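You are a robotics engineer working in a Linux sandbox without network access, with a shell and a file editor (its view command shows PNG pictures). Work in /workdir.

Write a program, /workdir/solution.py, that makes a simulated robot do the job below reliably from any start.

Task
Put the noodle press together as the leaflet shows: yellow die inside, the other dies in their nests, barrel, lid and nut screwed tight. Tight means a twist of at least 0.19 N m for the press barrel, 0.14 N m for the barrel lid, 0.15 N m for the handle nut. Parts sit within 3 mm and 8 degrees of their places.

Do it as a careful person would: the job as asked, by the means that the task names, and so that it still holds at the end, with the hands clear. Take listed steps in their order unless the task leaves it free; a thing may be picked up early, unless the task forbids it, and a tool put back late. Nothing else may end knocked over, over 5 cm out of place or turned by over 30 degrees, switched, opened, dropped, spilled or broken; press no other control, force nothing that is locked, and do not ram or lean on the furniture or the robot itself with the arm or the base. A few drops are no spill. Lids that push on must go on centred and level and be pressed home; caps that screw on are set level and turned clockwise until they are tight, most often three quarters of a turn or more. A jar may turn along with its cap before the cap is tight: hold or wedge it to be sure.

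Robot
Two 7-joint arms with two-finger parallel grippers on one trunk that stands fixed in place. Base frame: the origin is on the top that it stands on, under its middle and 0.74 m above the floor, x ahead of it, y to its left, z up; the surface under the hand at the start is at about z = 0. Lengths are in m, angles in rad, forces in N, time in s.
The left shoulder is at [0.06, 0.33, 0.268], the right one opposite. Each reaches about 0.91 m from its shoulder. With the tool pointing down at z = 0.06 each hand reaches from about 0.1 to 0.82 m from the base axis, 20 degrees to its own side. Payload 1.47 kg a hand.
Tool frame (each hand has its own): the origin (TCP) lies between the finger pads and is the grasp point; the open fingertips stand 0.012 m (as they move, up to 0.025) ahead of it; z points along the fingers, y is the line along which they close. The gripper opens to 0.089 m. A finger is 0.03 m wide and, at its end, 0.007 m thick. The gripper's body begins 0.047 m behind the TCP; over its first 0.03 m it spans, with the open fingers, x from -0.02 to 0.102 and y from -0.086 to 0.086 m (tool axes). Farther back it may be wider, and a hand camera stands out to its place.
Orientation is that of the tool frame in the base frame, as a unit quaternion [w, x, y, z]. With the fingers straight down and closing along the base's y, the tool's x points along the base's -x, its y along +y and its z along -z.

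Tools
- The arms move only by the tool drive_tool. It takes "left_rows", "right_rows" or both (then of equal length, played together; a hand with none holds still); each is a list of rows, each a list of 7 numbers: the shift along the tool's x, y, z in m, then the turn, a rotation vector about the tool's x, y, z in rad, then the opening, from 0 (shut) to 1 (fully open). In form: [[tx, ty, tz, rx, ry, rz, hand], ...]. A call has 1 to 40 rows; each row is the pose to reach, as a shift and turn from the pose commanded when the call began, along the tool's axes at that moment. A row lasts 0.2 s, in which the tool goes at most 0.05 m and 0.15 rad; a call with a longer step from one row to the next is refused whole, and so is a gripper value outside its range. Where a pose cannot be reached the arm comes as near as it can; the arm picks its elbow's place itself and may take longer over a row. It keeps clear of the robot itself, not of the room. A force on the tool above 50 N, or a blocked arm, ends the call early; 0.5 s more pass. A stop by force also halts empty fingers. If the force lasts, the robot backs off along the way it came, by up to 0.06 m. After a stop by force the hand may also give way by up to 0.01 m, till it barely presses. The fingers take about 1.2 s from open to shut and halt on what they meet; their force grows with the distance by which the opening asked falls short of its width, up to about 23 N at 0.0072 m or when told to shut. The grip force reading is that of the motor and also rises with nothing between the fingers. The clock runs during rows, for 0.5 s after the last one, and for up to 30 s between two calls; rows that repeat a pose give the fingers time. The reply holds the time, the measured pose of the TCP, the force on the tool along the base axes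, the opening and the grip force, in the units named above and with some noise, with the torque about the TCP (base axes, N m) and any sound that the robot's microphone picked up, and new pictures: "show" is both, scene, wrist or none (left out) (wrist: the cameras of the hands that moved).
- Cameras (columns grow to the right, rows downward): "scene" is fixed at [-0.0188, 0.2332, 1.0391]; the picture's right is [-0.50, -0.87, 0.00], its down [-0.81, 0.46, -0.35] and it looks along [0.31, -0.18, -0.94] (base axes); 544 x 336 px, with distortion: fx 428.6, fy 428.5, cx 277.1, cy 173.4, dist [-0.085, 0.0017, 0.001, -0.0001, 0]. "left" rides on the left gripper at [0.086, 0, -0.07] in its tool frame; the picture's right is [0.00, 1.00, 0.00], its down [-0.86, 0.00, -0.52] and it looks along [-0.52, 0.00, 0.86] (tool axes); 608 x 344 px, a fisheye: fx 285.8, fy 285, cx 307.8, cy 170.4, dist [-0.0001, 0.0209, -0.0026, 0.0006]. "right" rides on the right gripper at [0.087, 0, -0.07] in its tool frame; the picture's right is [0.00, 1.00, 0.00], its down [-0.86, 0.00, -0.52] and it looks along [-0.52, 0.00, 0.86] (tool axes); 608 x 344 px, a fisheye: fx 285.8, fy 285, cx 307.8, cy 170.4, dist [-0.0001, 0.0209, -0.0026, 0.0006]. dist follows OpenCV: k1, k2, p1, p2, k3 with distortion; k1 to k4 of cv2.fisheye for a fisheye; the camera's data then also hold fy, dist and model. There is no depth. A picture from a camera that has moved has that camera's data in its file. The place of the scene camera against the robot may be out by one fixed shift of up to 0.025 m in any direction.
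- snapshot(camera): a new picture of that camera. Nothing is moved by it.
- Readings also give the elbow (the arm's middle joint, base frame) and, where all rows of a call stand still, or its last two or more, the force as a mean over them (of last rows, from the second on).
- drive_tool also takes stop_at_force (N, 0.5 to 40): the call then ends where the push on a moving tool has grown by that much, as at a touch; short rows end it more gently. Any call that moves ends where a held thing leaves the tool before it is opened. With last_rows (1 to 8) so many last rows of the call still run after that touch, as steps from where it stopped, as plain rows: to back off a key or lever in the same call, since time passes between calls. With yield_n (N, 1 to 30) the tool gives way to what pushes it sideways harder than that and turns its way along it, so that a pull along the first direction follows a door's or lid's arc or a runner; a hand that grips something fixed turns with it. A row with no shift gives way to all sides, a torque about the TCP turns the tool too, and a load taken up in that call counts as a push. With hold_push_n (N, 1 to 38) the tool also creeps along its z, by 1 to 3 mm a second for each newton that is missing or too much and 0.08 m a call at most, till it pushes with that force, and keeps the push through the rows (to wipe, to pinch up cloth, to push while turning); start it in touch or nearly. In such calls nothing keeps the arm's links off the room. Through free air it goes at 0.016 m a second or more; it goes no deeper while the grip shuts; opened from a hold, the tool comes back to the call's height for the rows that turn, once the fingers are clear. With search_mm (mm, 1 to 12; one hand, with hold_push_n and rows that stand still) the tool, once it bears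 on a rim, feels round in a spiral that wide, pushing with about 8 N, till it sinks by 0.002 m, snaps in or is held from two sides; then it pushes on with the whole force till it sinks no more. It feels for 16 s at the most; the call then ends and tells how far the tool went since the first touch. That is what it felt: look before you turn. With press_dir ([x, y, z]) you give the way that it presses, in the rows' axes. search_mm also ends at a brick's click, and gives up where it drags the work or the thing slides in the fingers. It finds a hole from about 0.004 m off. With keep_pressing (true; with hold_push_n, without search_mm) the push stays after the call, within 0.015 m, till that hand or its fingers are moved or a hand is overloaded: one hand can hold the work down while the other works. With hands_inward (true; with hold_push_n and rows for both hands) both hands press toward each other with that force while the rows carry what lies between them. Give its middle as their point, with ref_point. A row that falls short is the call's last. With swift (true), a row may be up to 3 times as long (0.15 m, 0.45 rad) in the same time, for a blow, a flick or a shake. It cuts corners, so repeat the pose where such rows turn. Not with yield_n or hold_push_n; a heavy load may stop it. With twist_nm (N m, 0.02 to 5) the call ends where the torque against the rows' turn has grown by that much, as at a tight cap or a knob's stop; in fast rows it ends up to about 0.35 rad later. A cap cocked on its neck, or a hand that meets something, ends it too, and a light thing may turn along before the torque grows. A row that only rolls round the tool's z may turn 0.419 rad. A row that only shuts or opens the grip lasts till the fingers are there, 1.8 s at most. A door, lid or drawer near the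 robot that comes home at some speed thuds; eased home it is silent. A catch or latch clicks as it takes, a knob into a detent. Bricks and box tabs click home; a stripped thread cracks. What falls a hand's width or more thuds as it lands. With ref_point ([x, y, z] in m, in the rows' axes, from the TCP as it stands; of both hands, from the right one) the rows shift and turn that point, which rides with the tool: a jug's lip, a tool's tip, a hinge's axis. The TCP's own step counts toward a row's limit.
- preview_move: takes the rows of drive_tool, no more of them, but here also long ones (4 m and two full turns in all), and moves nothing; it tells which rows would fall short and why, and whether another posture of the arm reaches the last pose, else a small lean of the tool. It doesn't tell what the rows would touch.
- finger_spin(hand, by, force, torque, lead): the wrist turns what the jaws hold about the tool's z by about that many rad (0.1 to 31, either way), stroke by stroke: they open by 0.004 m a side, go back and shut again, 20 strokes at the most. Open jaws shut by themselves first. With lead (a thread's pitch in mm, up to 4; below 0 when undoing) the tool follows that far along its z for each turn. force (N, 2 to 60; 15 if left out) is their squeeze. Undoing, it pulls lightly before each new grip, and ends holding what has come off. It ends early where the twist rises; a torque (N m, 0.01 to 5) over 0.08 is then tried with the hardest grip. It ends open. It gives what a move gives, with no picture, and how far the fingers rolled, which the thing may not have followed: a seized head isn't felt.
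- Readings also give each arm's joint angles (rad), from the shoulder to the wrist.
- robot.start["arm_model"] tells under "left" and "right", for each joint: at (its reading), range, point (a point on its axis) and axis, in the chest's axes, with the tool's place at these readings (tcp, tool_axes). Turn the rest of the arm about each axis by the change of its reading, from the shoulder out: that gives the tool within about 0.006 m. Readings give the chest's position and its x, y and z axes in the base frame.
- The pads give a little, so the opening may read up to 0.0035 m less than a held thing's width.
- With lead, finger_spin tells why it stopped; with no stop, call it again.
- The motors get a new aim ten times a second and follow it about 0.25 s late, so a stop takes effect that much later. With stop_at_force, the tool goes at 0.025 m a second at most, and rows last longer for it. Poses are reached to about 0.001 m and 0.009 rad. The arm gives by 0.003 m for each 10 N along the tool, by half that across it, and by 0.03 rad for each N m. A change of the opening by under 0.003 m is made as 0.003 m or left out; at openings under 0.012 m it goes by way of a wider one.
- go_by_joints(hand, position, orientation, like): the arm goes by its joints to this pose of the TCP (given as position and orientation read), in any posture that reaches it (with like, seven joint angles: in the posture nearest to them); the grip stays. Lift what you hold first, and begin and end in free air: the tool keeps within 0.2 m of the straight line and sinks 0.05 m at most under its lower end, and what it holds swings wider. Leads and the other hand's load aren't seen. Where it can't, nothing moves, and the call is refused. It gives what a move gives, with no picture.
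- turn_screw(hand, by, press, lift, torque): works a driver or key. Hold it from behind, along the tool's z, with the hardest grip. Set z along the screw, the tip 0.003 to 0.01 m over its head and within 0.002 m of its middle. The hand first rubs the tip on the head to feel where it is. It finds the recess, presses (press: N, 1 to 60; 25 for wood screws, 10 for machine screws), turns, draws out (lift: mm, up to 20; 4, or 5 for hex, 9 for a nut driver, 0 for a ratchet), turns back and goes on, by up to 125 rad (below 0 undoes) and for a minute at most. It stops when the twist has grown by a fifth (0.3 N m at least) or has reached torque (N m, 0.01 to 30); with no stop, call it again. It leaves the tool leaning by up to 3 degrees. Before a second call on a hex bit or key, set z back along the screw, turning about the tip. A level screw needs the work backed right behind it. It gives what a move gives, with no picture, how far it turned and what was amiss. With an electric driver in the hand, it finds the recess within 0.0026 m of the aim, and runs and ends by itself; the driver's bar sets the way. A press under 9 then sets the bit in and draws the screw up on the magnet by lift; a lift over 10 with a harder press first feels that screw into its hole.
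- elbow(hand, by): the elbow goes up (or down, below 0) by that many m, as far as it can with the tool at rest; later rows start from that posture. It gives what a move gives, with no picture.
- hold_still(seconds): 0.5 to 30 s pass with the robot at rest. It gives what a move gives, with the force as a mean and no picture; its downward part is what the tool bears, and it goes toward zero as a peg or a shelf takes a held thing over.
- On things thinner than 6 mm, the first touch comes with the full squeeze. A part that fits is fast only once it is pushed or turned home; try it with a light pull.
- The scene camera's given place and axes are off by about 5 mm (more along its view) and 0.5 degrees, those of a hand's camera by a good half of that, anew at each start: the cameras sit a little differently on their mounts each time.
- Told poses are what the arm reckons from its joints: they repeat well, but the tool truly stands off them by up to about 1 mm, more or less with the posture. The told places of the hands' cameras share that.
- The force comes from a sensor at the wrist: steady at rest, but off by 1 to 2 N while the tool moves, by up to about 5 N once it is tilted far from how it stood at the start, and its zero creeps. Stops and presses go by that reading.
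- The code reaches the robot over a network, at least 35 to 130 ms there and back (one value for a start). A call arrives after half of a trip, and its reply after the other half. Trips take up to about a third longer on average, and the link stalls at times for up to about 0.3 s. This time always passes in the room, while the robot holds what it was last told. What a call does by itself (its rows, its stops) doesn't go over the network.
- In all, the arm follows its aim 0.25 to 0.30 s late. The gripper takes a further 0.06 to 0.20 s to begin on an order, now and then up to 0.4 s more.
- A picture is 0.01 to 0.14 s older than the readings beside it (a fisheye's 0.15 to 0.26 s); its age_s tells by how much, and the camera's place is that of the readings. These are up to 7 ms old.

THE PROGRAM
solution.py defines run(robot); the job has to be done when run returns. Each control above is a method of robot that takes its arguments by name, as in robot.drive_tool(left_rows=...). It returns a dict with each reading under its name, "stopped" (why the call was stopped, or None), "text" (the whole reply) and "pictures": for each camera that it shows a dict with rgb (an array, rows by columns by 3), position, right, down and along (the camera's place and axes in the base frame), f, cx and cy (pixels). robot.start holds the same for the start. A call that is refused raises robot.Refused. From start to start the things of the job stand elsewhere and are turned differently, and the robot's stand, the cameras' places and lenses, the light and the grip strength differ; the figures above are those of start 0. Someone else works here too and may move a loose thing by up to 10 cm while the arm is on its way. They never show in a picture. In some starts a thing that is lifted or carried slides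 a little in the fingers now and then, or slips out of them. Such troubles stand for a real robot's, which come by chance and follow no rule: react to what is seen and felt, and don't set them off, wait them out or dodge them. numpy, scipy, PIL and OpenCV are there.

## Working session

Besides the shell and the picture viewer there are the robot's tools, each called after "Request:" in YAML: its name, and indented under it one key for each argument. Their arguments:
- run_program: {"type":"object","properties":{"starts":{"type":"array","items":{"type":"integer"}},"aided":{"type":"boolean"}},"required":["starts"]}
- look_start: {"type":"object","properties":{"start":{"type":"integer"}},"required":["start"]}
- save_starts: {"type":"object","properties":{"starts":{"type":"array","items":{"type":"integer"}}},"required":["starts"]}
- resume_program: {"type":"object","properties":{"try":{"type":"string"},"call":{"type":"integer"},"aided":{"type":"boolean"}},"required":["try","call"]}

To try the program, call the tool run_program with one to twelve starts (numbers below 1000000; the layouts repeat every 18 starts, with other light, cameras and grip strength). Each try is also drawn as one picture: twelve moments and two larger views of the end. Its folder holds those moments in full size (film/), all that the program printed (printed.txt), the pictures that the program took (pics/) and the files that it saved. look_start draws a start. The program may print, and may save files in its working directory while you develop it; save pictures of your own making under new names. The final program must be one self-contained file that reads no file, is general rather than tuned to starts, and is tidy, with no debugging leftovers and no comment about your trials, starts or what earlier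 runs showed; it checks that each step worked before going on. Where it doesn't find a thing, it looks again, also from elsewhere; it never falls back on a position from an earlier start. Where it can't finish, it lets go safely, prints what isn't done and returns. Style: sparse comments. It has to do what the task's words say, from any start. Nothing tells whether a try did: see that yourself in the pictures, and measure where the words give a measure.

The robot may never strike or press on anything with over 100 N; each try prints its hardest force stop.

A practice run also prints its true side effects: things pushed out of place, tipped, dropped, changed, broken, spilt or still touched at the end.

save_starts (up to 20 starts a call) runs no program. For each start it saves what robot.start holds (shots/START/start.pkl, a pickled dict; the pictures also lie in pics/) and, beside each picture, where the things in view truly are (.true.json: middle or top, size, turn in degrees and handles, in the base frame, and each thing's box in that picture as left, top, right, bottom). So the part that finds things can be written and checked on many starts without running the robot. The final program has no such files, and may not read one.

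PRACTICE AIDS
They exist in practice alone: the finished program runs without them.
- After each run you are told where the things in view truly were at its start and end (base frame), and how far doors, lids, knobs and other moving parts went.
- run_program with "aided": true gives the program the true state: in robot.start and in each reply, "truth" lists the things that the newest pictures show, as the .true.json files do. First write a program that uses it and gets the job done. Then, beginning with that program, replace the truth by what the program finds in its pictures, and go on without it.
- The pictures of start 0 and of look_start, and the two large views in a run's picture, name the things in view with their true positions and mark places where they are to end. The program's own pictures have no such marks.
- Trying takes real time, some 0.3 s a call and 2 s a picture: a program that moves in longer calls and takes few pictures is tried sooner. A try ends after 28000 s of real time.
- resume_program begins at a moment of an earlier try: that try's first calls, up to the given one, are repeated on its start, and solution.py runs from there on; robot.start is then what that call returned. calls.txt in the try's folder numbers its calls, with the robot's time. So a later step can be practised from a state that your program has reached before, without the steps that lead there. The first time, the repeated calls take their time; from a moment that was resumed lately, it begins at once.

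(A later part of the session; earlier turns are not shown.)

```bash
cd /workdir && cat src/f_job.py | head -290
```

```text
# ---------------------------------------------------------------- the parts

class Part:
    """Given in mm: its width between the pads and the height of the fingertips over its foot, then the height of its foot
    where it meets the press, where lowering it ends, and where it belongs. A thread has a lead and a twist (N m) to reach.
    `shows` is the least score of a sighting in its place."""

    def __init__(self, name, width, tips, entry, stop, home, place=(0, RING_Y), period=0.0, lead=0, twist=0.0,
                 headings=turns(16), aside=0.0, spare=14.0, squeeze=8.0, play=6.0, shows=0.2):
        self.name, self.shape, self.place = name, SHAPES[name], np.array(place) / 1000
        self.period, self.lead, self.twist, self.headings, self.shows = period, lead, twist, headings, shows
        self.width, self.tips, self.entry, self.stop, self.home = np.array([width, tips, entry, stop, home]) / 1000
        self.aside, self.play, self.open, self.shut = np.array([aside, play, width + spare, width - squeeze]) / 1000
        self.length, self.radius = flip(name)[2, 3], norm(hull_of(self.shape)[:, :2]).max()

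    def like(self, T, model):
        """T, turned as near to the model as leaves the outline the same."""
        return aligned(T, model, 0 if self.name in DIES else self.period)

    def grips(self, T, leans):
        """Poses in the hand that it may get when it is taken from T."""
        reach, on_its_side = reach_of_tips(self.width), abs(T[2, 2]) < 0.7
        if on_its_side:
            heading, depth = np.arctan2(T[1, 2], T[0, 2]), min(self.length / 3, 0.014)
            tools = [downward(T[:3, 3] + along * T[:3, 2], heading + turn, lean) @ pose(z=depth - reach) for turn in (0, PI) for lean in leans
                     for along in ((0.045, 0.07, 0.095) if self is PLUNGER else (self.length / 2,))]
        else:
            foot = T if T[2, 2] > 0 else T @ flip(self.name)
            tips = self.tips if T[2, 2] > 0 else min(self.tips, self.length / 2 - 0.002)
            tools = [foot @ downward((0, 0, tips), heading, lean) @ pose(0.013 * np.sign(lean), aside, -reach)
                     for heading in self.headings for aside in {self.aside, -self.aside} for lean in ([0] if self.aside else leans)]
        fingers = placed(finger_shape(self.width + 0.008), pose(z=reach - reach_of_tips(self.width + 0.008)))
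        too_low = np.maximum(0.002 * on_its_side - carry(np.array(tools), hull_of(fingers))[..., 2].min(1), 0)
        grips = inverse(shifted(np.array(tools), np.outer(too_low, (0, 0, 1)))) @ T
        balls = balls_of(fingers)
        astride = (distance(self.shape, carry(inverse(grips), balls[:, :3])) > balls[:, 3] - 0.002).all(1)
        return grips[(astride | bool(self.aside)) & ((too_low < 0.002) | on_its_side)]


PARTS = [
    Part("green die", 50.8, 3, 16, 12.5, 10, (-NEST_PITCH, NEST_Y), period=PI, play=2),
    Part("orange die", 50.8, 3, 16, 12.5, 10, (0, NEST_Y), period=2 * PI / 7, play=2),
    Part("blue die", 50.8, 3, 16, 12.5, 10, (NEST_PITCH, NEST_Y), period=PI, play=2),
    Part("holder", 58.8, 17, 73, 64, 64, period=PI, play=4),
    Part("yellow die", 50.8, 3, 94, 91, 72, period=PI / 3, play=2, shows=0.1),
    Part("gasket", 8.4, 0, 94, 94, 81, aside=21.1, spare=7.6, squeeze=8.4, shows=0.1),
    Part("barrel", 50.8, 48, 94, 94, 86, lead=3, twist=0.33, spare=24),
    Part("plunger", 12, 95, 166, 81, 81, spare=28),
    Part("lid", 58, 7, 213, 161, 153, lead=3, twist=0.3, spare=18, play=4, shows=0.31),
    Part("buffer ring", 28, 3, 213, 186, 171, squeeze=6, play=17),
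    Part("handle", 24, 3, 213, 187, 187, period=PI, headings=(0, PI)),
    Part("nut", 25.6, 4, 213, 209, 203, lead=1, twist=0.22, spare=18, play=3),
]
GASKET, BARREL, PLUNGER, HANDLE, NUT = (PARTS[k] for k in (5, 6, 7, 10, 11))
LEANS = np.radians([0, 22, -22, 40, -37, 52, -50])
STROKE = 5 * PI / 8
NO_PLAN = np.inf, None, None, None


def best_of(spots):
    """The best spot for each hand and goal, in order."""
    best = {}
    for spot in sorted(spots, key=lambda s: s.cost):
        best.setdefault((spot.hand, spot.index), spot)
    return list(best.values())


def cheapest(*plans):
    return min(plans, key=lambda plan: plan[0])


def lean_of(T):
    """How far z is from pointing down."""
    return PI - tilt_of(T)


def way_back(tools):
    return np.array([0, 0, 0.15]) - 0.1 * tools[..., :3, 2] * (1, 1, 0)


# ---------------------------------------------------------------- taking things from the table

class Fetcher(Scene):
    """Picks parts up and puts them down."""

    def __init__(self, robot):
        super().__init__(robot)
        self.doubts = []

    def picks(self, part, T, leans):
        """Spots from which to take the part at T, each with the grip that it gives; grips from its top cost least."""
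        grips = part.grips(T, leans)
        if not len(grips):
            return []
        tools = T @ inverse(grips)
        costs = np.array([lean_of(grip) if tilt_of(T) < 0.7 else 3 * max(lean_of(grip) - 0.9, 0) for grip in grips])
        costs += 15 * norm(grips[:, :3, 3]) * (tilt_of(T) > 0.7 and part is PLUNGER)
        load = load_of(part.open) - (0, 0, 0.004 * (part is GASKET), 0)
        spots = best_of(s for hand in HANDS for s in self.spots(hand, tools, way_back(tools), load, [part.name], costs))
        return [(spot, grips[spot.index]) for spot in spots]

    def rests(self, part, hand, grip, point):
        """Spots that set the part down at a point of the table; upright costs least."""
        ways = (settled(part.name, downward((0, 0, 0), 0, lean) @ grip) for lean in (-0.5, 0.5))
        ways = {round(tilt_of(T) / (PI / 2)): T for T in ways}
        tools = np.array([pose(*point, 0.006, yaw) @ T @ inverse(grip) for T in ways.values() for yaw in turns(16)])
        return self.spots(hand, tools, way_back(tools), load_of(part.open), [part.name], 4.0 * np.repeat(list(ways), 16))

    def doubt(self, message, times):
        """A poor sight ends the attempt, but only so many times in a step."""
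        if self.doubts.count(message) < times:
            self.doubts.append(message)
            raise Trouble(message)

    def sight(self, hand, part):
        """Look at a part that lies under the hand."""
        views = [self.look(hand)]
        T, support = best_fit(part.shape, [self.things[part.name]], views, ON_TABLE, self.solids([part.name]))
        if support < PLAIN_SIGHT:
            self.doubt(f"the {part.name} is not where it was", 2)
        else:
            self.things[part.name] = patterned(part.name, T, views)
            if part.name in self.handled and abs(T[2, 2]) > 0.7 and not right_way_up(part.name, T, views):
                self.doubt(f"the {part.name} lies the other way up", 2)
        return self.things[part.name]

    def pick(self, part, spot, grip):
        hand, planned = spot.hand, self.things[part.name]
        self.withdraw(hand)
        self.jaws(hand, part.open)
        self.go(spot)
        self.tried.append(middle_of(part.name, planned))
        T = self.sight(hand, part)
        goal = part.like(T, planned) @ inverse(grip)
        above = heights_of(part.name, T).max() + 0.05 - goal[2, 3]
        self.line(hand, shifted(goal, spot.back * above / spot.back[2]), touch=10)
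        T = self.sight(hand, part)
        goal = part.like(T, planned) @ inverse(grip)
        if part.tips:
            self.line(hand, goal, 0.005, touch=8)
        else:
            self.line(hand, raised(goal, -0.003), 0.003, touch=2.5)
        if self.tool(hand)[2, 3] > goal[2, 3] + 0.003:
            raise Trouble(f"the fingers met something on the way to the {part.name}")
        excess = self.jaws(hand, part.shut) - part.width
        if not -min(part.width / 6, 0.004) < excess < 0.005:
            raise Trouble(f"the fingers did not close on the {part.name}")
        # Only the knurled half, which belongs at the bottom, is this wide.
        if part is BARREL and tilt_of(T) < 0.1 and excess > 0.002:
            T = T @ flip(part.name)
        self.handled.add(part.name)
        self.tried.clear()
        del self.things[part.name]
        self.held[hand] = part.name, shifted(inverse(self.tool(hand)) @ T, (0, (inverse(goal) @ self.tool(hand))[1, 3], 0))
        self.withdraw(hand)

    def release(self, hand, part, T):
        self.held[hand], self.things[part.name] = None, T
        self.jaws(hand, min(part.open, part.width + 0.008))

    def put_down(self, part, spot):
        hand, grip = spot.hand, self.held[spot.hand][1]
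        self.go(spot)
        if self.line(hand, raised(spot.goal, 0.025), touch=10):
            raise Trouble(f"the {part.name} met something over the table")
        self.line(hand, raised(spot.goal, -0.012), 0.003, touch=4)
        T = self.tool(hand) @ grip
        self.release(hand, part, settled(part.name, T, middle_of(part.name, T)))
        self.jaws(hand, part.open)
        self.withdraw(hand)

    def begin_sweep(self, name, starts, ends, width, costs):
        """Go to the best start, beside or astride a part, from which the hand has room to go on to the matching end."""
        load, shifts = load_of(width), (starts - ends)[:, :3, 3]
        onward = {(s.hand, s.index): s.cost for hand in HANDS for s in best_of(self.spots(hand, ends, shifts, load, [name], costs))}
        spots = [s for hand in HANDS for s in self.spots(hand, starts, way_back(starts), load) if (hand, s.index) in onward]
        if not spots:
            return None
        spot = min(spots, key=lambda s: s.cost + onward[s.hand, s.index])
        self.withdraw(spot.hand)
        self.jaws(spot.hand, width)
        self.go(spot)
        self.handled.add(name)
        if self.line(spot.hand, spot.goal, 0.005, touch=6):
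            raise Trouble(f"the fingers met something beside the {name}")
        return spot

    def lay_flat(self):
        """Tip the handle, which stands on a narrow side, over a lower edge."""
        T, width = self.things["handle"], HANDLE.length
        frames = [pose(*middle_of("handle", T)[:2], heights_of("handle", T).min(), yaw_of(T) + turn) for turn in (0, PI)]
        tools = [downward((0, 0, 0.016 + reach_of_tips(width)), heading) for heading in (0, PI)]
        tipping = pose(y=-width / 2, z=0.003, roll=0.82) @ pose(y=width / 2)
        starts, ends = (np.array([frame @ turn @ tool for frame in frames for tool in tools]) for turn in (pose(), tipping))
        spot = self.begin_sweep("handle", starts, ends, width + 0.014, 0.0)
        if spot:
            self.jaws(spot.hand, width - 0.008)
            for goal in (spot.goal, ends[spot.index]):
                self.line(spot.hand, raised(goal, 0.006), touch=10)
            self.line(spot.hand, raised(goal, -0.006), 0.002, touch=4)
            self.line(spot.hand, raised(self.aim[spot.hand], -0.001))
            self.jaws(spot.hand, width + 0.008)
            self.line(spot.hand, self.aim[spot.hand] @ pose(z=-0.05))
            self.withdraw(spot.hand)
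            self.things["handle"] = frames[spot.index // 2] @ pose(y=-width / 2 - HANDLE.width / 2)

    def nudge(self, part):
        """Push a part that no hand gets at towards the open, with the fingers shut."""
        T, others = self.things[part.name], self.solids([part.name]) + self.walls
        hull, balls, middle = carry(T, hull_of(part.shape)), balls_of(placed(part.shape, T)), middle_of(part.name, T)
        point = np.r_[middle[:2], hull[:, 2].min() + np.clip(np.ptp(hull[:, 2]) / 3, 0.003, 0.012)]
        places, pushes = np.array(self.free_places(part.name, middle, 0.04)).reshape(-1, 2), []
        for heading in turns(16):
            way = pose(yaw=heading)[:3, 0]
            room = (distance(others, balls[:, :3] + np.linspace(0, 0.06, 7)[:, None, None] * way) - balls[:, 3]).min(1)
            if room.min() > min(room[0], 0) - 0.003:
                cost = 30 * norm(places - (middle + 0.05 * way)[:2]).min(initial=1) + np.exp(-room[-1] / 0.02)
                for turn, lean in itertools.product(turns(4), (0, 0.6, -0.6)):
                    tool = downward(point, heading + turn, lean) @ pose(0.013 * np.sign(lean), 0, -reach_of_tips(0))
                    behind = ((middle - hull) @ way).max() + 0.013 + 0.008 * abs(np.cos(turn))
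                    pushes.append((shifted(tool, -behind * way), shifted(tool, 0.025 * way), cost + abs(lean), 0.05 * way))
        if pushes:
            starts, ends, costs, moves = map(np.array, zip(*pushes))
            spot = self.begin_sweep(part.name, starts, ends, 0, costs)
            if spot:
                self.line(spot.hand, ends[spot.index], 0.004, touch=5)
                self.line(spot.hand, shifted(self.aim[spot.hand], -0.1 * moves[spot.index]))
                self.way_out[spot.hand] = self.aim[spot.hand][:3, 3] + spot.back
                self.things[part.name] = shifted(T, moves[spot.index])
                self.withdraw(spot.hand)


# ---------------------------------------------------------------- building the press

class Job(Fetcher):

    def __init__(self, robot):
        super().__init__(robot)
        self.handle_turn, self.done = 0.0, []

    def target(self, part, height):
        return self.things["stand"] @ pose(*part.place, height, self.handle_turn * (part is HANDLE))

    def seats(self, part, hand, grip, others=None):
        """Spots that lower the part into its place."""
        T = self.target(part, part.stop + 0.006)
        tools = np.array([T @ pose(yaw=yaw) @ inverse(grip) for yaw in np.arange(0, 6.2, part.period or PI / 8)])
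        if tools[0, 2, 2] > -0.98:
            return []
        return self.spots(hand, tools, (0, 0, max(part.entry + 0.035, 0.15) - part.stop), load_of(part.open), [part.name],
                          others=others, sweep=STROKE * bool(part.lead or part is HANDLE))

    def plan(self, part, T):
        """The cheapest pick after which the same hand can lower the part into its place."""
        tried, best = set(), NO_PLAN
        for spot, grip in self.picks(part, T, [0]) if tilt_of(T) < 0.07 else []:
            key = spot.hand, spot.index if part.period else grip[1, 3] > 0.01
            if key not in tried and spot.cost < best[0] - 0.7:
                tried.add(key)
                for seat in self.seats(part, spot.hand, grip)[:1]:
                    best = cheapest(best, (spot.cost + seat.cost, spot, grip, None))
        return best

    def detour(self, part, T, picks):
        """The cheapest way from one of these picks to a better place on the table, and on from there:
        its cost, the spot and grip to take the part, and the spot to set it down."""
        radius = part.radius if tilt_of(T) < 0.7 else max(part.radius, part.length / 2)
        picks = [pick for hand in HANDS for pick in [p for p in picks if p[0].hand == hand][:6]]
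        best, next_pick = NO_PLAN, {}
        for number, point in enumerate(self.free_places(part.name, T[:3, 3], radius)[:12] if picks else []):
            if best[0] < min(spot.cost for spot, _ in picks) + 1.5 + number + 4 * (tilt_of(T) > 2.3):
                break
            later = 1 + min(self.plan(part, pose(*point))[0], 20)
            for spot, grip in picks:
                for rest in self.rests(part, spot.hand, grip, point) if later + spot.cost < best[0] else []:
                    cost, left = later + spot.cost + rest.cost, settled(part.name, rest.goal @ grip, point)
                    key = number, *left[:3, 2].round(1)
                    if cost < best[0] and tilt_of(left) > 0.7 and key not in next_pick:
                        next_pick[key] = min([s.cost for s, _ in self.picks(part, left, LEANS)] + [20])
                    best = cheapest(best, (cost + next_pick.get(key, 0), spot, grip, rest))
        return best

    def fetch(self, part):
        """Get the part into a hand that can bring it to its place."""
        for _ in range(5):
            T = self.things[part.name]
            plan = self.plan(part, T)
            if plan[0] > 3:
```

```bash
cd /workdir && cat src/f_job.py | tail -n +291
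```

```text
                plan = cheapest(plan, self.detour(part, T, self.picks(part, T, LEANS)))
            _, spot, grip, rest = plan
            if not spot:
                self.lay_flat() if part is HANDLE and abs(T[2, 1]) > 0.9 else self.nudge(part)
                break
            self.pick(part, spot, grip)
            if not rest:
                return spot.hand
            self.put_down(part, rest)
        raise Trouble(f"no hand gets at the {part.name}")

    def set_aside(self, hand, part):
        """Put down what the hand holds."""
        grip = self.held[hand][1]
        rest = self.detour(part, self.tool(hand) @ grip, [(Spot(hand, *[None] * 4, 0, 0), grip)])[3]
        if not rest:
            raise Trouble(f"there is no place to put the {part.name} down")
        self.put_down(part, rest)

    def sight_press(self, views, part, blockers):
        """Correct the place of the press from views of where this part goes; tells whether it shows plainly."""
        T = self.target(part, part.entry)
        shape = placed([s for name in self.press if name != part.name for s in placed(SHAPES[name], self.things[name])], inverse(T))
        seen, support = best_fit(shape, [T], views, (0.002, 0.002, 0, 0, 0, 0.01), blockers)
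        self.press_lost = support < PLAIN_SIGHT
        if not self.press_lost:
            self.things.update({name: seen @ inverse(T) @ self.things[name] for name in self.press})
        return not self.press_lost

    def sight_grip(self, hand, part, view):
        """The pose of the part in a hand that points down; it may have slid, but not upward."""
        tool = self.tool(hand)
        held = tool @ self.held[hand][1]
        T, support = best_fit(part.shape, [held], [view], (0.0006, 0.0003, 0.002, 0.002, 0.003, 0.04), axes=tool[:3, :3])
        if support < PLAIN_SIGHT:
            self.doubt(f"the {part.name} has slid in the fingers", 2)
        return raised(part.like(T, held), min((held - T)[2, 3], 0))

    def insert(self, hand, part):
        spots = self.seats(part, hand, self.held[hand][1])
        if not spots:
            raise Trouble(f"the {hand} hand cannot bring the {part.name} to its place")
        self.go(spots[0])
        if self.line(hand, raised(spots[0].goal, part.entry + 0.03 - part.stop), touch=10):
            raise Trouble(f"the {part.name} met something over the press")
        view = self.look(hand)
        T = self.sight_grip(hand, part, view)
        if not self.sight_press([view], part, placed(part.shape, T)):
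            self.doubt("the press is not where it was", 1)
        target = aligned(self.target(part, part.stop), T, part.period)
        goal = target @ inverse(pose(*T[:3, 3], yaw_of(T))) @ self.tool(hand)
        self.line(hand, raised(goal, part.entry - part.stop + 0.008), touch=8)
        for searches in itertools.count():
            self.line(hand, raised(goal, -0.004), 0.003, touch=4)
            high = self.tool(hand)[2, 3] - goal[2, 3]
            if high < part.play:
                break
            if searches > 2 * (part is HANDLE):
                raise Trouble(f"the {part.name} does not go in")
            if part is HANDLE and high < 0.02:
                self.find_square(hand)
            else:
                self.drive(hand, np.zeros((2, 6)), hold_push_n=5, search_mm=3)
            goal[:2, 3] = self.tool(hand)[:2, 3]
        self.line(hand, raised(self.aim[hand], 0.001))
        self.release(hand, part, self.target(part, part.stop if part.lead else part.home))
        self.withdraw(hand)

    def find_square(self, hand):
        """Turn the handle, pressing lightly, till it has passed a square's quarter turn; then turn it back with the plunger."""
        before = self.aim[hand]
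        self.drive(hand, np.outer(np.arange(1, 41), (0, 0, 0, 0, 0, 0.042)), hold_push_n=3)
        self.line(hand, shifted(before, self.tool(hand)[:3, 3] - before[:3, 3]))

    def seen_in_place(self, part, height, views):
        """The part's pose, if the views show it in its place with its foot at this height."""
        if views and self.sight_press(views, part, placed(part.shape, self.target(part, height))):
            target, blockers = self.target(part, height), self.solids([part.name])
            T, support = best_fit(part.shape, [target], views, (0.0015, 0.0015, 0, 0, 0, 0.04), blockers)
            if support * np.sqrt(tint(part.name, T, views, blockers)) > part.shows and norm((T - target)[:2, 3]) < 0.005:
                self.things[part.name] = target
                if part.name not in self.press:
                    self.press.append(part.name)
                return T
        return None

    def check(self, hand, part, height):
        T = self.seen_in_place(part, height, [self.look(hand)])
        if T is None:
            if part.name in self.press:
                self.press.remove(part.name)
            raise Trouble(f"the {part.name} does not seem to sit in its place")
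        return T

    def turners(self, part, hands=HANDS, others=None):
        grip = part.grips(np.eye(4), [0])[0]
        return best_of(spot for hand in hands for spot in self.seats(part, hand, grip, others))

    def holds(self, headings):
        """The best pair of spots: one hand takes an end of the handle, level and along a heading, and the other the nut."""
        axis = self.target(HANDLE, HANDLE.home + 0.008)[:3, 3]
        tools = np.array([downward(axis, heading, -PI / 2) @ pose(z=-0.063) for heading in headings])
        costs = 0.3 * (np.abs(wrap(headings - yaw_of(self.things["stand"]), PI)) > 0.01)
        load, pairs = load_of(0.05), []
        for hold in best_of(s for hand in HANDS for s in self.spots(hand, tools, -0.06 * tools[:, :3, 2], load, ["handle", "nut"], costs)):
            if len(pairs) < 4:
                others = self.body(hold.hand, hold.way, load)
                pairs += [(hold, turner) for turner in self.turners(NUT, [other(hold.hand)], others)[:1]]
        if not pairs:
            raise Trouble("no hand can hold the handle")
        return min(pairs, key=lambda pair: pair[0].cost + pair[1].cost)

    def choose_handle_turn(self):
        turn = turns(24)
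        self.handle_turn = turn[self.holds(yaw_of(self.things["stand"]) + turn)[0].index] % PI

    def stroke(self, hand, angle, **options):
        """Turn what is between the jaws clockwise, and roll back with them open; tells whether the twist ended it."""
        before = self.aim[hand]
        stopped = self.call("finger_spin", hand=hand, by=angle, force=20, **options)
        self.aim[hand], self.opening[hand] = self.tool(hand), self.width(hand)
        self.line(hand, raised(before, self.aim[hand][2, 3] - before[2, 3]))
        if stopped and "twist" not in stopped:
            raise Trouble(f"turning failed: {stopped}")
        return bool(stopped)

    def tighten(self, part):
        hold, spot = self.holds(yaw_of(self.things["handle"]) + turns(2)) if part is NUT else (None, None)
        spot = spot or next(iter(self.turners(part)), None)
        if not spot:
            raise Trouble(f"no hand can turn the {part.name}")
        hand = spot.hand
        if hold:
            self.jaws(hold.hand, 0.05)
            self.go(hold)
            if self.line(hold.hand, hold.goal, 0.005, touch=6) or self.jaws(hold.hand, HANDLE.shut) < 0.02:
                raise Trouble("the fingers did not close on the handle")
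        self.withdraw(hand)
        self.jaws(hand, part.open)
        self.go(spot)
        T = self.check(hand, part, self.things[part.name][2, 3])
        if self.line(hand, shifted(spot.goal, T[:3, 3] - (*spot.goal[:2, 3], part.stop + 0.006)), 0.005, touch=6):
            raise Trouble(f"the fingers met something on the way to the {part.name}")
        sink = part.lead / 1000 * STROKE / (2 * PI)
        for _ in range(int((part.stop - part.home) / sink) + 8):
            if self.stroke(hand, STROKE, torque=part.twist, lead=part.lead) and self.stroke(hand, 1.0, torque=part.twist, lead=part.lead):
                break
            self.things[part.name] = self.target(part, max(self.things[part.name][2, 3] - sink, part.home))
        else:
            raise Trouble(f"the {part.name} does not get tight")
        if hold:
            self.jaws(hold.hand, 0.05)
            self.withdraw(hold.hand)
            if self.handle_turn > 0.1:
                for _ in range(2):
                    self.stroke(hand, self.handle_turn / 2)
                self.handle_turn = 0.0
                self.things["handle"] = self.target(HANDLE, HANDLE.home)
        self.withdraw(hand)
        self.check(hand, part, part.home)

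    def let_go(self, part):
        """Free both hands, and get them clear."""
        for hand in HANDS:
            if self.way_out[hand] is not None and not self.held[hand]:
                self.jaws(hand, max(part.open, self.width(hand) + 0.008 * (part is NUT)))
            self.withdraw(hand)
        for hand in HANDS:
            if self.held[hand]:
                self.set_aside(hand, part)

    def search(self, part):
        """Look for a part in its place, round where it was, and then everywhere."""
        name, views = part.name, []
        if name in self.things:
            last, place = self.things[name][:3, 3], self.target(part, part.home + part.length)[:3, 3]
            if name in self.handled and norm((last - place)[:2]) < 0.12:
                views = self.views_round(place, (max(place[2], part.entry) + 0.11,) * 3)
                for height in (part.stop, part.home) if part.lead else (part.home,):
                    if self.seen_in_place(part, height, views) is not None:
                        return
            views += self.views_round(last, (0.27 + last[2] / 2,) * 4)
        untouched = name not in self.handled and self.attempt < 3
        self.find_again(name, [self.find_moved] * untouched + [self.find_fallen], views)

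    def mount(self, part):
        """One attempt at a step of the leaflet; a later one first sets right what went wrong."""
        in_hand = any(self.held.values())
        if self.attempt:
            self.let_go(part)
        if self.press_lost:
            self.find_press()
        if part.name not in self.things or self.attempt and not in_hand and part.name not in self.press:
            self.search(part)
        if part.name not in self.press:
            if part is HANDLE:
                self.choose_handle_turn()
            hand = self.fetch(part)
            self.insert(hand, part)
            self.check(hand, part, part.stop if part.lead else part.home)
        if part.lead:
            self.tighten(part)

    def work(self):
        self.survey([part.name for part in PARTS])
        for part in PARTS:
            self.doubts, self.tried = [], []
            for self.attempt in range(12):
                if attempted(self.mount, part):
                    self.done.append(part.name)
                    break
            else:
                return self.let_go(part)


def attempted(step, *arguments):
    try:
        step(*arguments)
    except Exception as trouble:
        print(trouble if isinstance(trouble, Trouble) else repr(trouble))
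        return False
    return True


def run(robot):
    job = Job(robot)
    attempted(job.work)
    for hand in 2 * HANDS:
        attempted(job.park, hand)
    missing = [part.name for part in PARTS if part.name not in job.done]
    print("not done: " + ", ".join(missing) if missing else "the press is put together")
```

```bash
cd /workdir && cat src/c_wfind.py
```

```text
# ---------------------------------------------------------------- finding things

CELL = 0.0025
ON_TABLE = (0.004, 0.004, 0, 0, 0, 0.1)
ANY_WAY = np.array([0.005, 0.005, 0.006, 0.2, 0.2, 0.15])

# The log of brightness, red / green and green / blue against the table's, each with its spread.
STEEL = (0, 0.7), (-0.13, 0.08), (-0.22, 0.11)
TONES = {
    "table": ((0, 0.6), (0, 0.07), (0, 0.1)),
    "leaflet": ((0.3, 0.5), (-0.12, 0.1), (-0.2, 0.1)),
    "stand": ((-0.6, 0.6), (0.62, 0.25), (-0.18, 0.15)),
    "green die": ((-0.3, 0.6), (-0.6, 0.25), (0.2, 0.25)),
    "orange die": ((-0.25, 0.6), (0.41, 0.13), (0.4, 0.25)),
    "blue die": ((-0.25, 0.6), (-0.53, 0.2), (-0.7, 0.2)),
    "yellow die": ((-0.15, 0.6), (0.05, 0.12), (0.85, 0.4)),
    "gasket": ((-0.8, 0.6), (0.6, 0.22), (0.03, 0.13)),
    "holder": STEEL, "barrel": STEEL, "plunger": STEEL, "lid": STEEL,
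    "buffer ring": ((-1.2, 0.4), (-0.07, 0.1), (-0.14, 0.14)),
    "handle": ((-0.33, 0.4), (0.14, 0.07), (0.14, 0.1)),
    "nut": ((-0.9, 0.4), (-0.12, 0.1), (-0.2, 0.13)),
}


def likeness(image, name):
    middle, spread = np.float32(TONES[name]).T
    return np.exp((np.log((image + 0.1) / 1.1) @ TO_TONE - middle) ** 2 @ (-0.5 / spread ** 2))


def tint(name, T, views, blockers):
    """The share of a thing's outline that has its colour beside it."""
    shares = [np.zeros(5)]
    for view in views:
        _, uv, normals = trace(view, placed(SHAPES[name], T), blockers)
        shares.append(likeness(sample(view.image, uv[:, None] + normals[:, None] * [[-1.5], [1.5]]), name).max(1))
    return np.concatenate(shares).mean()


def flip(name):
    """The turn that puts a thing upside down in its own place."""
    return pose(z=hull_of(SHAPES[name])[:, 2].max(), roll=PI)


def middle_of(name, T):
    return (T + T @ flip(name))[:3, 3] / 2


def heights_of(name, T):
    return carry(T, hull_of(SHAPES[name]))[:, 2]


def grounded(name, T, point=(0, 0)):
    """T, shifted to touch the table with the thing's middle over a point."""
    return shifted(T, np.r_[point[:2] - middle_of(name, T)[:2], -heights_of(name, T).min()])


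def settled(name, T, point=(0, 0)):
    """Like grounded, with the thing tipped the short way to stand or lie level."""
    axis = np.cross(T[:3, 2], (0, 0, 1))
    return grounded(name, from_vector(np.r_[0, 0, 0, axis / (norm(axis) + 1e-9) * wrap(tilt_of(T), PI / 2)]) @ T, point)


def lying(name, roll=PI / 2):
    return grounded(name, pose(roll=roll))


class Look:
    """How a thing that lies at `rest` shows from above. Its section at `height` repeats after a turn of `period`;
    `variants` are poses that only its whole outline tells apart. `usual` is the score of a plain sighting."""

    def __init__(self, name, height, usual=1.0, period=0.0, variants=(np.eye(4),), rest=np.eye(4), section=None):
        self.name, self.usual, self.height, self.variants, self.rest = name, usual, height, variants, rest
        self.shape = placed(SHAPES[name], rest)
        inside, outside = section or (self.shape, [])
        reach = norm(balls_of(inside + outside)[:, :2]).max() + 0.012 if period else 0.03
        self.yaws = -np.arange(0, period, 0.002 / reach + 0.025) if period else [0.0]
        count = 3 * int(max(reach, 0.03) / CELL) + 16
        steps = np.arange(-count, count + 1) * CELL / 3
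        points = np.dstack(np.meshgrid(steps, steps, height - 0.004)).reshape(-1, 3)
        mask, around = (np.float32(hidden(solids, points, np.array([0, 0, 50.0]))).reshape(len(steps), -1)
                        for solids in (inside, outside))
        if not outside:
            around = cv2.dilate(mask, cv2.getStructuringElement(cv2.MORPH_ELLIPSE, (25, 25))) - mask
        self.masks = np.dstack([mask, around])

    def templates(self, yaw):
        size = len(self.masks)
        turned = cv2.warpAffine(self.masks, cv2.getRotationMatrix2D((size // 2,) * 2, -np.degrees(yaw), 1), (size, size))
        inside, around = cv2.resize(turned, (size // 3,) * 2, interpolation=cv2.INTER_AREA).transpose(2, 0, 1)
        edges = edge_field(np.dstack([inside] * 3), 0.5)
        return inside / inside.sum() - around / around.sum(), edges / norm(edges).sum()


LEAFLET_FOOT = [box(210, (-95, -65), (0, 1))], [box(210, (-110, -95), (0, 1))] + [box(x, (-100, -65), (0, 1)) for x in ((-300, -215), (215, 300))]
EITHER_WAY = pose(), pose(yaw=PI)
LOOKS = [
    Look("leaflet", 0, 0.4, PI, section=LEAFLET_FOOT),
    Look("stand", 0.01, 0.27, PI, EITHER_WAY),
    *(Look(name, 0.01, 0.4) for name in DIES),
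    Look("gasket", 0.018, 0.25, rest=pose(z=0.014)),
    Look("plunger", 0.01, 0.42),
    Look("buffer ring", 0.01, 0.42),
    Look("nut", 0.018, 0.55),
    Look("lid", 0.018, 0.45),
    Look("holder", 0.03, 0.28, variants=[pose(yaw=a) for a in turns(16)[:8]]),
    Look("barrel", 0.03, 0.3, PI, EITHER_WAY, lying("barrel")),
    Look("handle", 0.018, 0.35, PI),
]
FALLEN_LOOKS = [
    Look("gasket", 0.005),
    Look("barrel", 0.08, section=([disc(26, 0, 80, 22)], [])),
    Look("plunger", 0.014, period=2 * PI, rest=lying("plunger", np.radians(99))),
    *(Look(name, lying(name)[2, 3], period=PI, variants=EITHER_WAY, rest=lying(name))
      for name in (*DIES, "holder", "lid", "buffer ring", "handle", "nut")),
]


def sharpness(view, points):
    """How much of the picture a level patch at each point takes."""
    ray = view.eye - points
    return view.sees(points) * np.maximum(ray[..., 2], 0) / norm(ray) ** 3


def best_views(views, point, count=4):
    around = point + 0.02 * np.array([(1, 0, 0), (0, 1, 0), (-1, 0, 0), (0, -1, 0), (0, 0, 0)])
    merits = np.array([sharpness(view, around).mean() for view in views])
    return [views[k] for k in np.argsort(-merits)[:count] if merits[k] > 0.2 * merits.max()]


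def printed(T, views):
    """Near 1 where the views agree on print in the plane of a leaflet at T."""
    face = carry(T @ BOARD, np.dstack(np.meshgrid(np.arange(-0.2, 0.2, 0.004), np.arange(0.01, 0.29, 0.004), 0.0)))
    marks = []
    for view in views:
        grey = sample(view.image, view.project(face)).mean(2)
        mark = cv2.GaussianBlur(grey, (0, 0), 1.5) - cv2.GaussianBlur(grey, (0, 0), 5)
        marks.append(mark * cv2.erode(np.uint8(view.sees(face)), np.ones((9, 9))))
    return np.clip(np.mean(np.sum(marks, 0) ** 2 - np.sum(np.square(marks), 0)) / 0.03, 0, 1)


def face_grid(T, half):
    """Points half a millimetre apart, `half` to each side of T's origin."""
    steps = np.arange(-half, half + 1) * 0.0005
    return carry(T, np.dstack(np.meshgrid(steps, steps, 0.0)))


def darkness(view, grid):
    """How much darker than its surroundings each point is."""
    grey = np.log(sample(view.image, view.project(grid)).mean(2) + 0.05)
    return cv2.morphologyEx(grey, cv2.MORPH_BLACKHAT, np.ones((17, 17)))


def right_way_up(name, T, views):
    """Whether holes show in the face where T has them: the top of a die, the foot of the nut.
    A part with two like faces is taken to have its top up."""
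    if name not in (*DIES, "nut"):
        return T[2, 2] > 0 or name not in ("gasket", "buffer ring", "handle")
    votes = 0
    for (face, holed), view in itertools.product(((T, name == "nut"), (T @ flip(name), name != "nut")), views):
        grid, ray = face_grid(face, int(1200 * SHAPES[name][0].radius)), face[:3, 3] - view.eye
        if ray @ face[:3, 2] > 0.3 * norm(ray) and view.sees(grid).all():
            votes += np.clip(np.percentile(darkness(view, grid), 92) - 0.11, -0.05, 0.05) * (1 if holed else -1)
    return votes >= 0


def patterned(name, T, views):
    """T, turned so that the holes of a die lie where the views show them."""
    if name not in HOLES:
        return T
    turned = np.array([pose(yaw=yaw) for yaw in turns(180)])
    holes = HOLES[name] @ turned[:, :2, :2].transpose(0, 2, 1) + np.array([(0, 0), *ring(8)])[:, None, None]
    merit = sum(sample(darkness(view, face_grid(T @ pose(z=0.009), 40)), 40 + 2 * holes).mean(-1).max(0) for view in views)
    return T @ turned[np.argmax(merit)]


def free_fit(name, T, views, blockers):
    """A score for a part that lies near T in any attitude, either way up, and its pose."""
    half, found = pose(z=flip(name)[2, 3] / 2), []
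    for over in (pose(), pose(roll=PI))[:1 + (name in ("holder", "barrel", "lid"))]:
        middle = T @ half @ over
        for scale in (1, 0.5):
            middle, support = best_fit(placed(SHAPES[name], inverse(half)), [middle], views, scale * ANY_WAY, blockers)
        seen = middle @ inverse(half)
        core = carry(seen, balls_of(SHAPES[name])[:, :3])
        apart = np.mean(np.minimum(distance(blockers, core), core[:, 2]) > -0.001)
        found.append((support * np.sqrt(tint(name, seen, views, blockers)) * apart ** 2, seen))
    return max(found, key=lambda result: result[0])


class Plan:
    """The views, laid onto level planes round a centre."""

    def __init__(self, views, centre, half):
        self.views, self.height, self.layer = views, None, None
        self.grid = np.dstack(np.meshgrid(*(np.arange(c - h, c + h, CELL) for c, h in zip(centre, half)), 0.0))

    def lay(self, height, names):
        """At this height: how well each place is seen, how like each named thing it is, and its edges."""
        points, total, edges, likenesses = self.grid + (0, 0, height), 0.1, 0, dict.fromkeys(names, 0)
        for view in self.views:
            merit = cv2.erode(np.float32(sharpness(view, points)), np.ones((3, 3)))
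            image = sample(view.image, view.project(points))
            total += merit
            edges += merit[..., None] * edge_field(image, view.floor * np.sqrt(merit + 1) * CELL * view.focal[0])
            for name in likenesses:
                likenesses[name] += merit * likeness(image, name)
        return 1 - 0.1 / total, {name: like / total for name, like in likenesses.items()}, edges / total[..., None]

    def proposals(self, look, layer, base=0.0):
        """Rows of merit, how well the colour stands out, yaw, x, y and z, and the share of table round it; the best first."""
        seen, likenesses, edges = layer
        best = np.full((3,) + seen.shape, -1.0, np.float32)
        for yaw in look.yaws:
            patch, rim = look.templates(yaw)
            colour, *lines = (cv2.filter2D(image, -1, template, borderType=cv2.BORDER_CONSTANT) for image, template
                              in ((likenesses[look.name], patch), (edges[..., 0], rim[..., 0]), (edges[..., 1], rim[..., 1])))
            merit = colour + sum(lines)
            better = merit > best[0]
            best[0][better], best[1][better], best[2][better] = merit[better], colour[better], yaw
        window = (len(look.masks) // 3 + 12,) * 2
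        table = cv2.blur(likenesses["table"], window) / (cv2.blur(seen, window) + 1e-6)
        peaks = (best[0] == cv2.dilate(best[0], np.ones((13, 13)))) & (best[1] > 0.04)
        found = np.c_[best[:, peaks].T, self.grid[peaks] + (0, 0, base), table[peaks]]
        return found[np.argsort(-found[:, 0])]

    def find(self, names, taken):
        """The poses of those of the named things that plainly lie on the table as laid out; no two share a place."""
        places, best = [], {}
        looks = sorted((look for look in LOOKS if look.name in names), key=lambda look: look.height)
        for height, group in itertools.groupby(looks, lambda look: look.height):
            group = list(group)
            layer = self.lay(height, ["table"] + [look.name for look in group])
            for look in group:
                found = self.proposals(look, layer)
                free = (distance(taken, found[:, 3:6] + (0, 0, 0.005)) > 0.008) & ((found[:, 6] > 0.33) | (look.name == "leaflet"))
                for _, colour, yaw, x, y, _, _ in found[free][:4]:
                    views = best_views(self.views, np.array([x, y, height]))
                    if not views:
                        continue
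                    T, support = best_fit(look.shape, [pose(x, y, 0, yaw) @ variant for variant in look.variants], views, ON_TABLE, taken)
                    if look.name == "leaflet":
                        support *= printed(T, self.views)
                    places.append(T[:3, 3])
                    key = names.index(look.name), np.argmax(norm(places - T[:3, 3]) < 0.035)
                    sighting = support * np.sqrt(colour) / look.usual, patterned(look.name, T @ look.rest, views)
                    best[key] = max(sighting, best.get(key, sighting), key=lambda s: s[0])
        scores = np.zeros((len(names), len(places)))
        for key, (score, _) in best.items():
            scores[key] = score * (score > 0.55)
        return {names[i]: best[i, j][1] for i, j in zip(*linear_sum_assignment(-scores)) if scores[i, j]}

    def fallen(self, name, bearers, bounds, bases):
        """Scored poses of a part that may lie in any way, on the table or on the solids `bearers` at the heights `bases`."""
        guesses, found, taken = [], [], bearers + bounds
        for look, base in itertools.product([look for look in LOOKS + FALLEN_LOOKS if look.name == name], bases):
            rows = self.proposals(look, self.lay(base + look.height, ["table", name]), base)
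            borne = distance(bearers, rows[:, 3:6]) < 0.035 if base else True
            clear = distance(taken, rows[:, 3:6] + (0, 0, look.height + 0.004)) > 0.002
            guesses += [(merit, pose(x, y, z, yaw), look) for merit, _, yaw, x, y, z, _ in rows[borne & clear][:2]]
        for _, T, look in sorted(guesses, key=lambda guess: -guess[0])[:8]:
            views = best_views(self.views, T[:3, 3] + (0, 0, look.height))
            if views:
                T = best_fit(look.shape, [T @ variant for variant in look.variants], views, ON_TABLE, taken)[0]
                score, T = free_fit(name, T @ look.rest, views, taken)
                hull = carry(T, hull_of(SHAPES[name]))
                if np.minimum(distance(bearers, hull), hull[:, 2]).min() < 0.012 and distance(bounds, hull).min() > -0.004:
                    found.append((score, T))
        return sorted(found, key=lambda result: -result[0])
```

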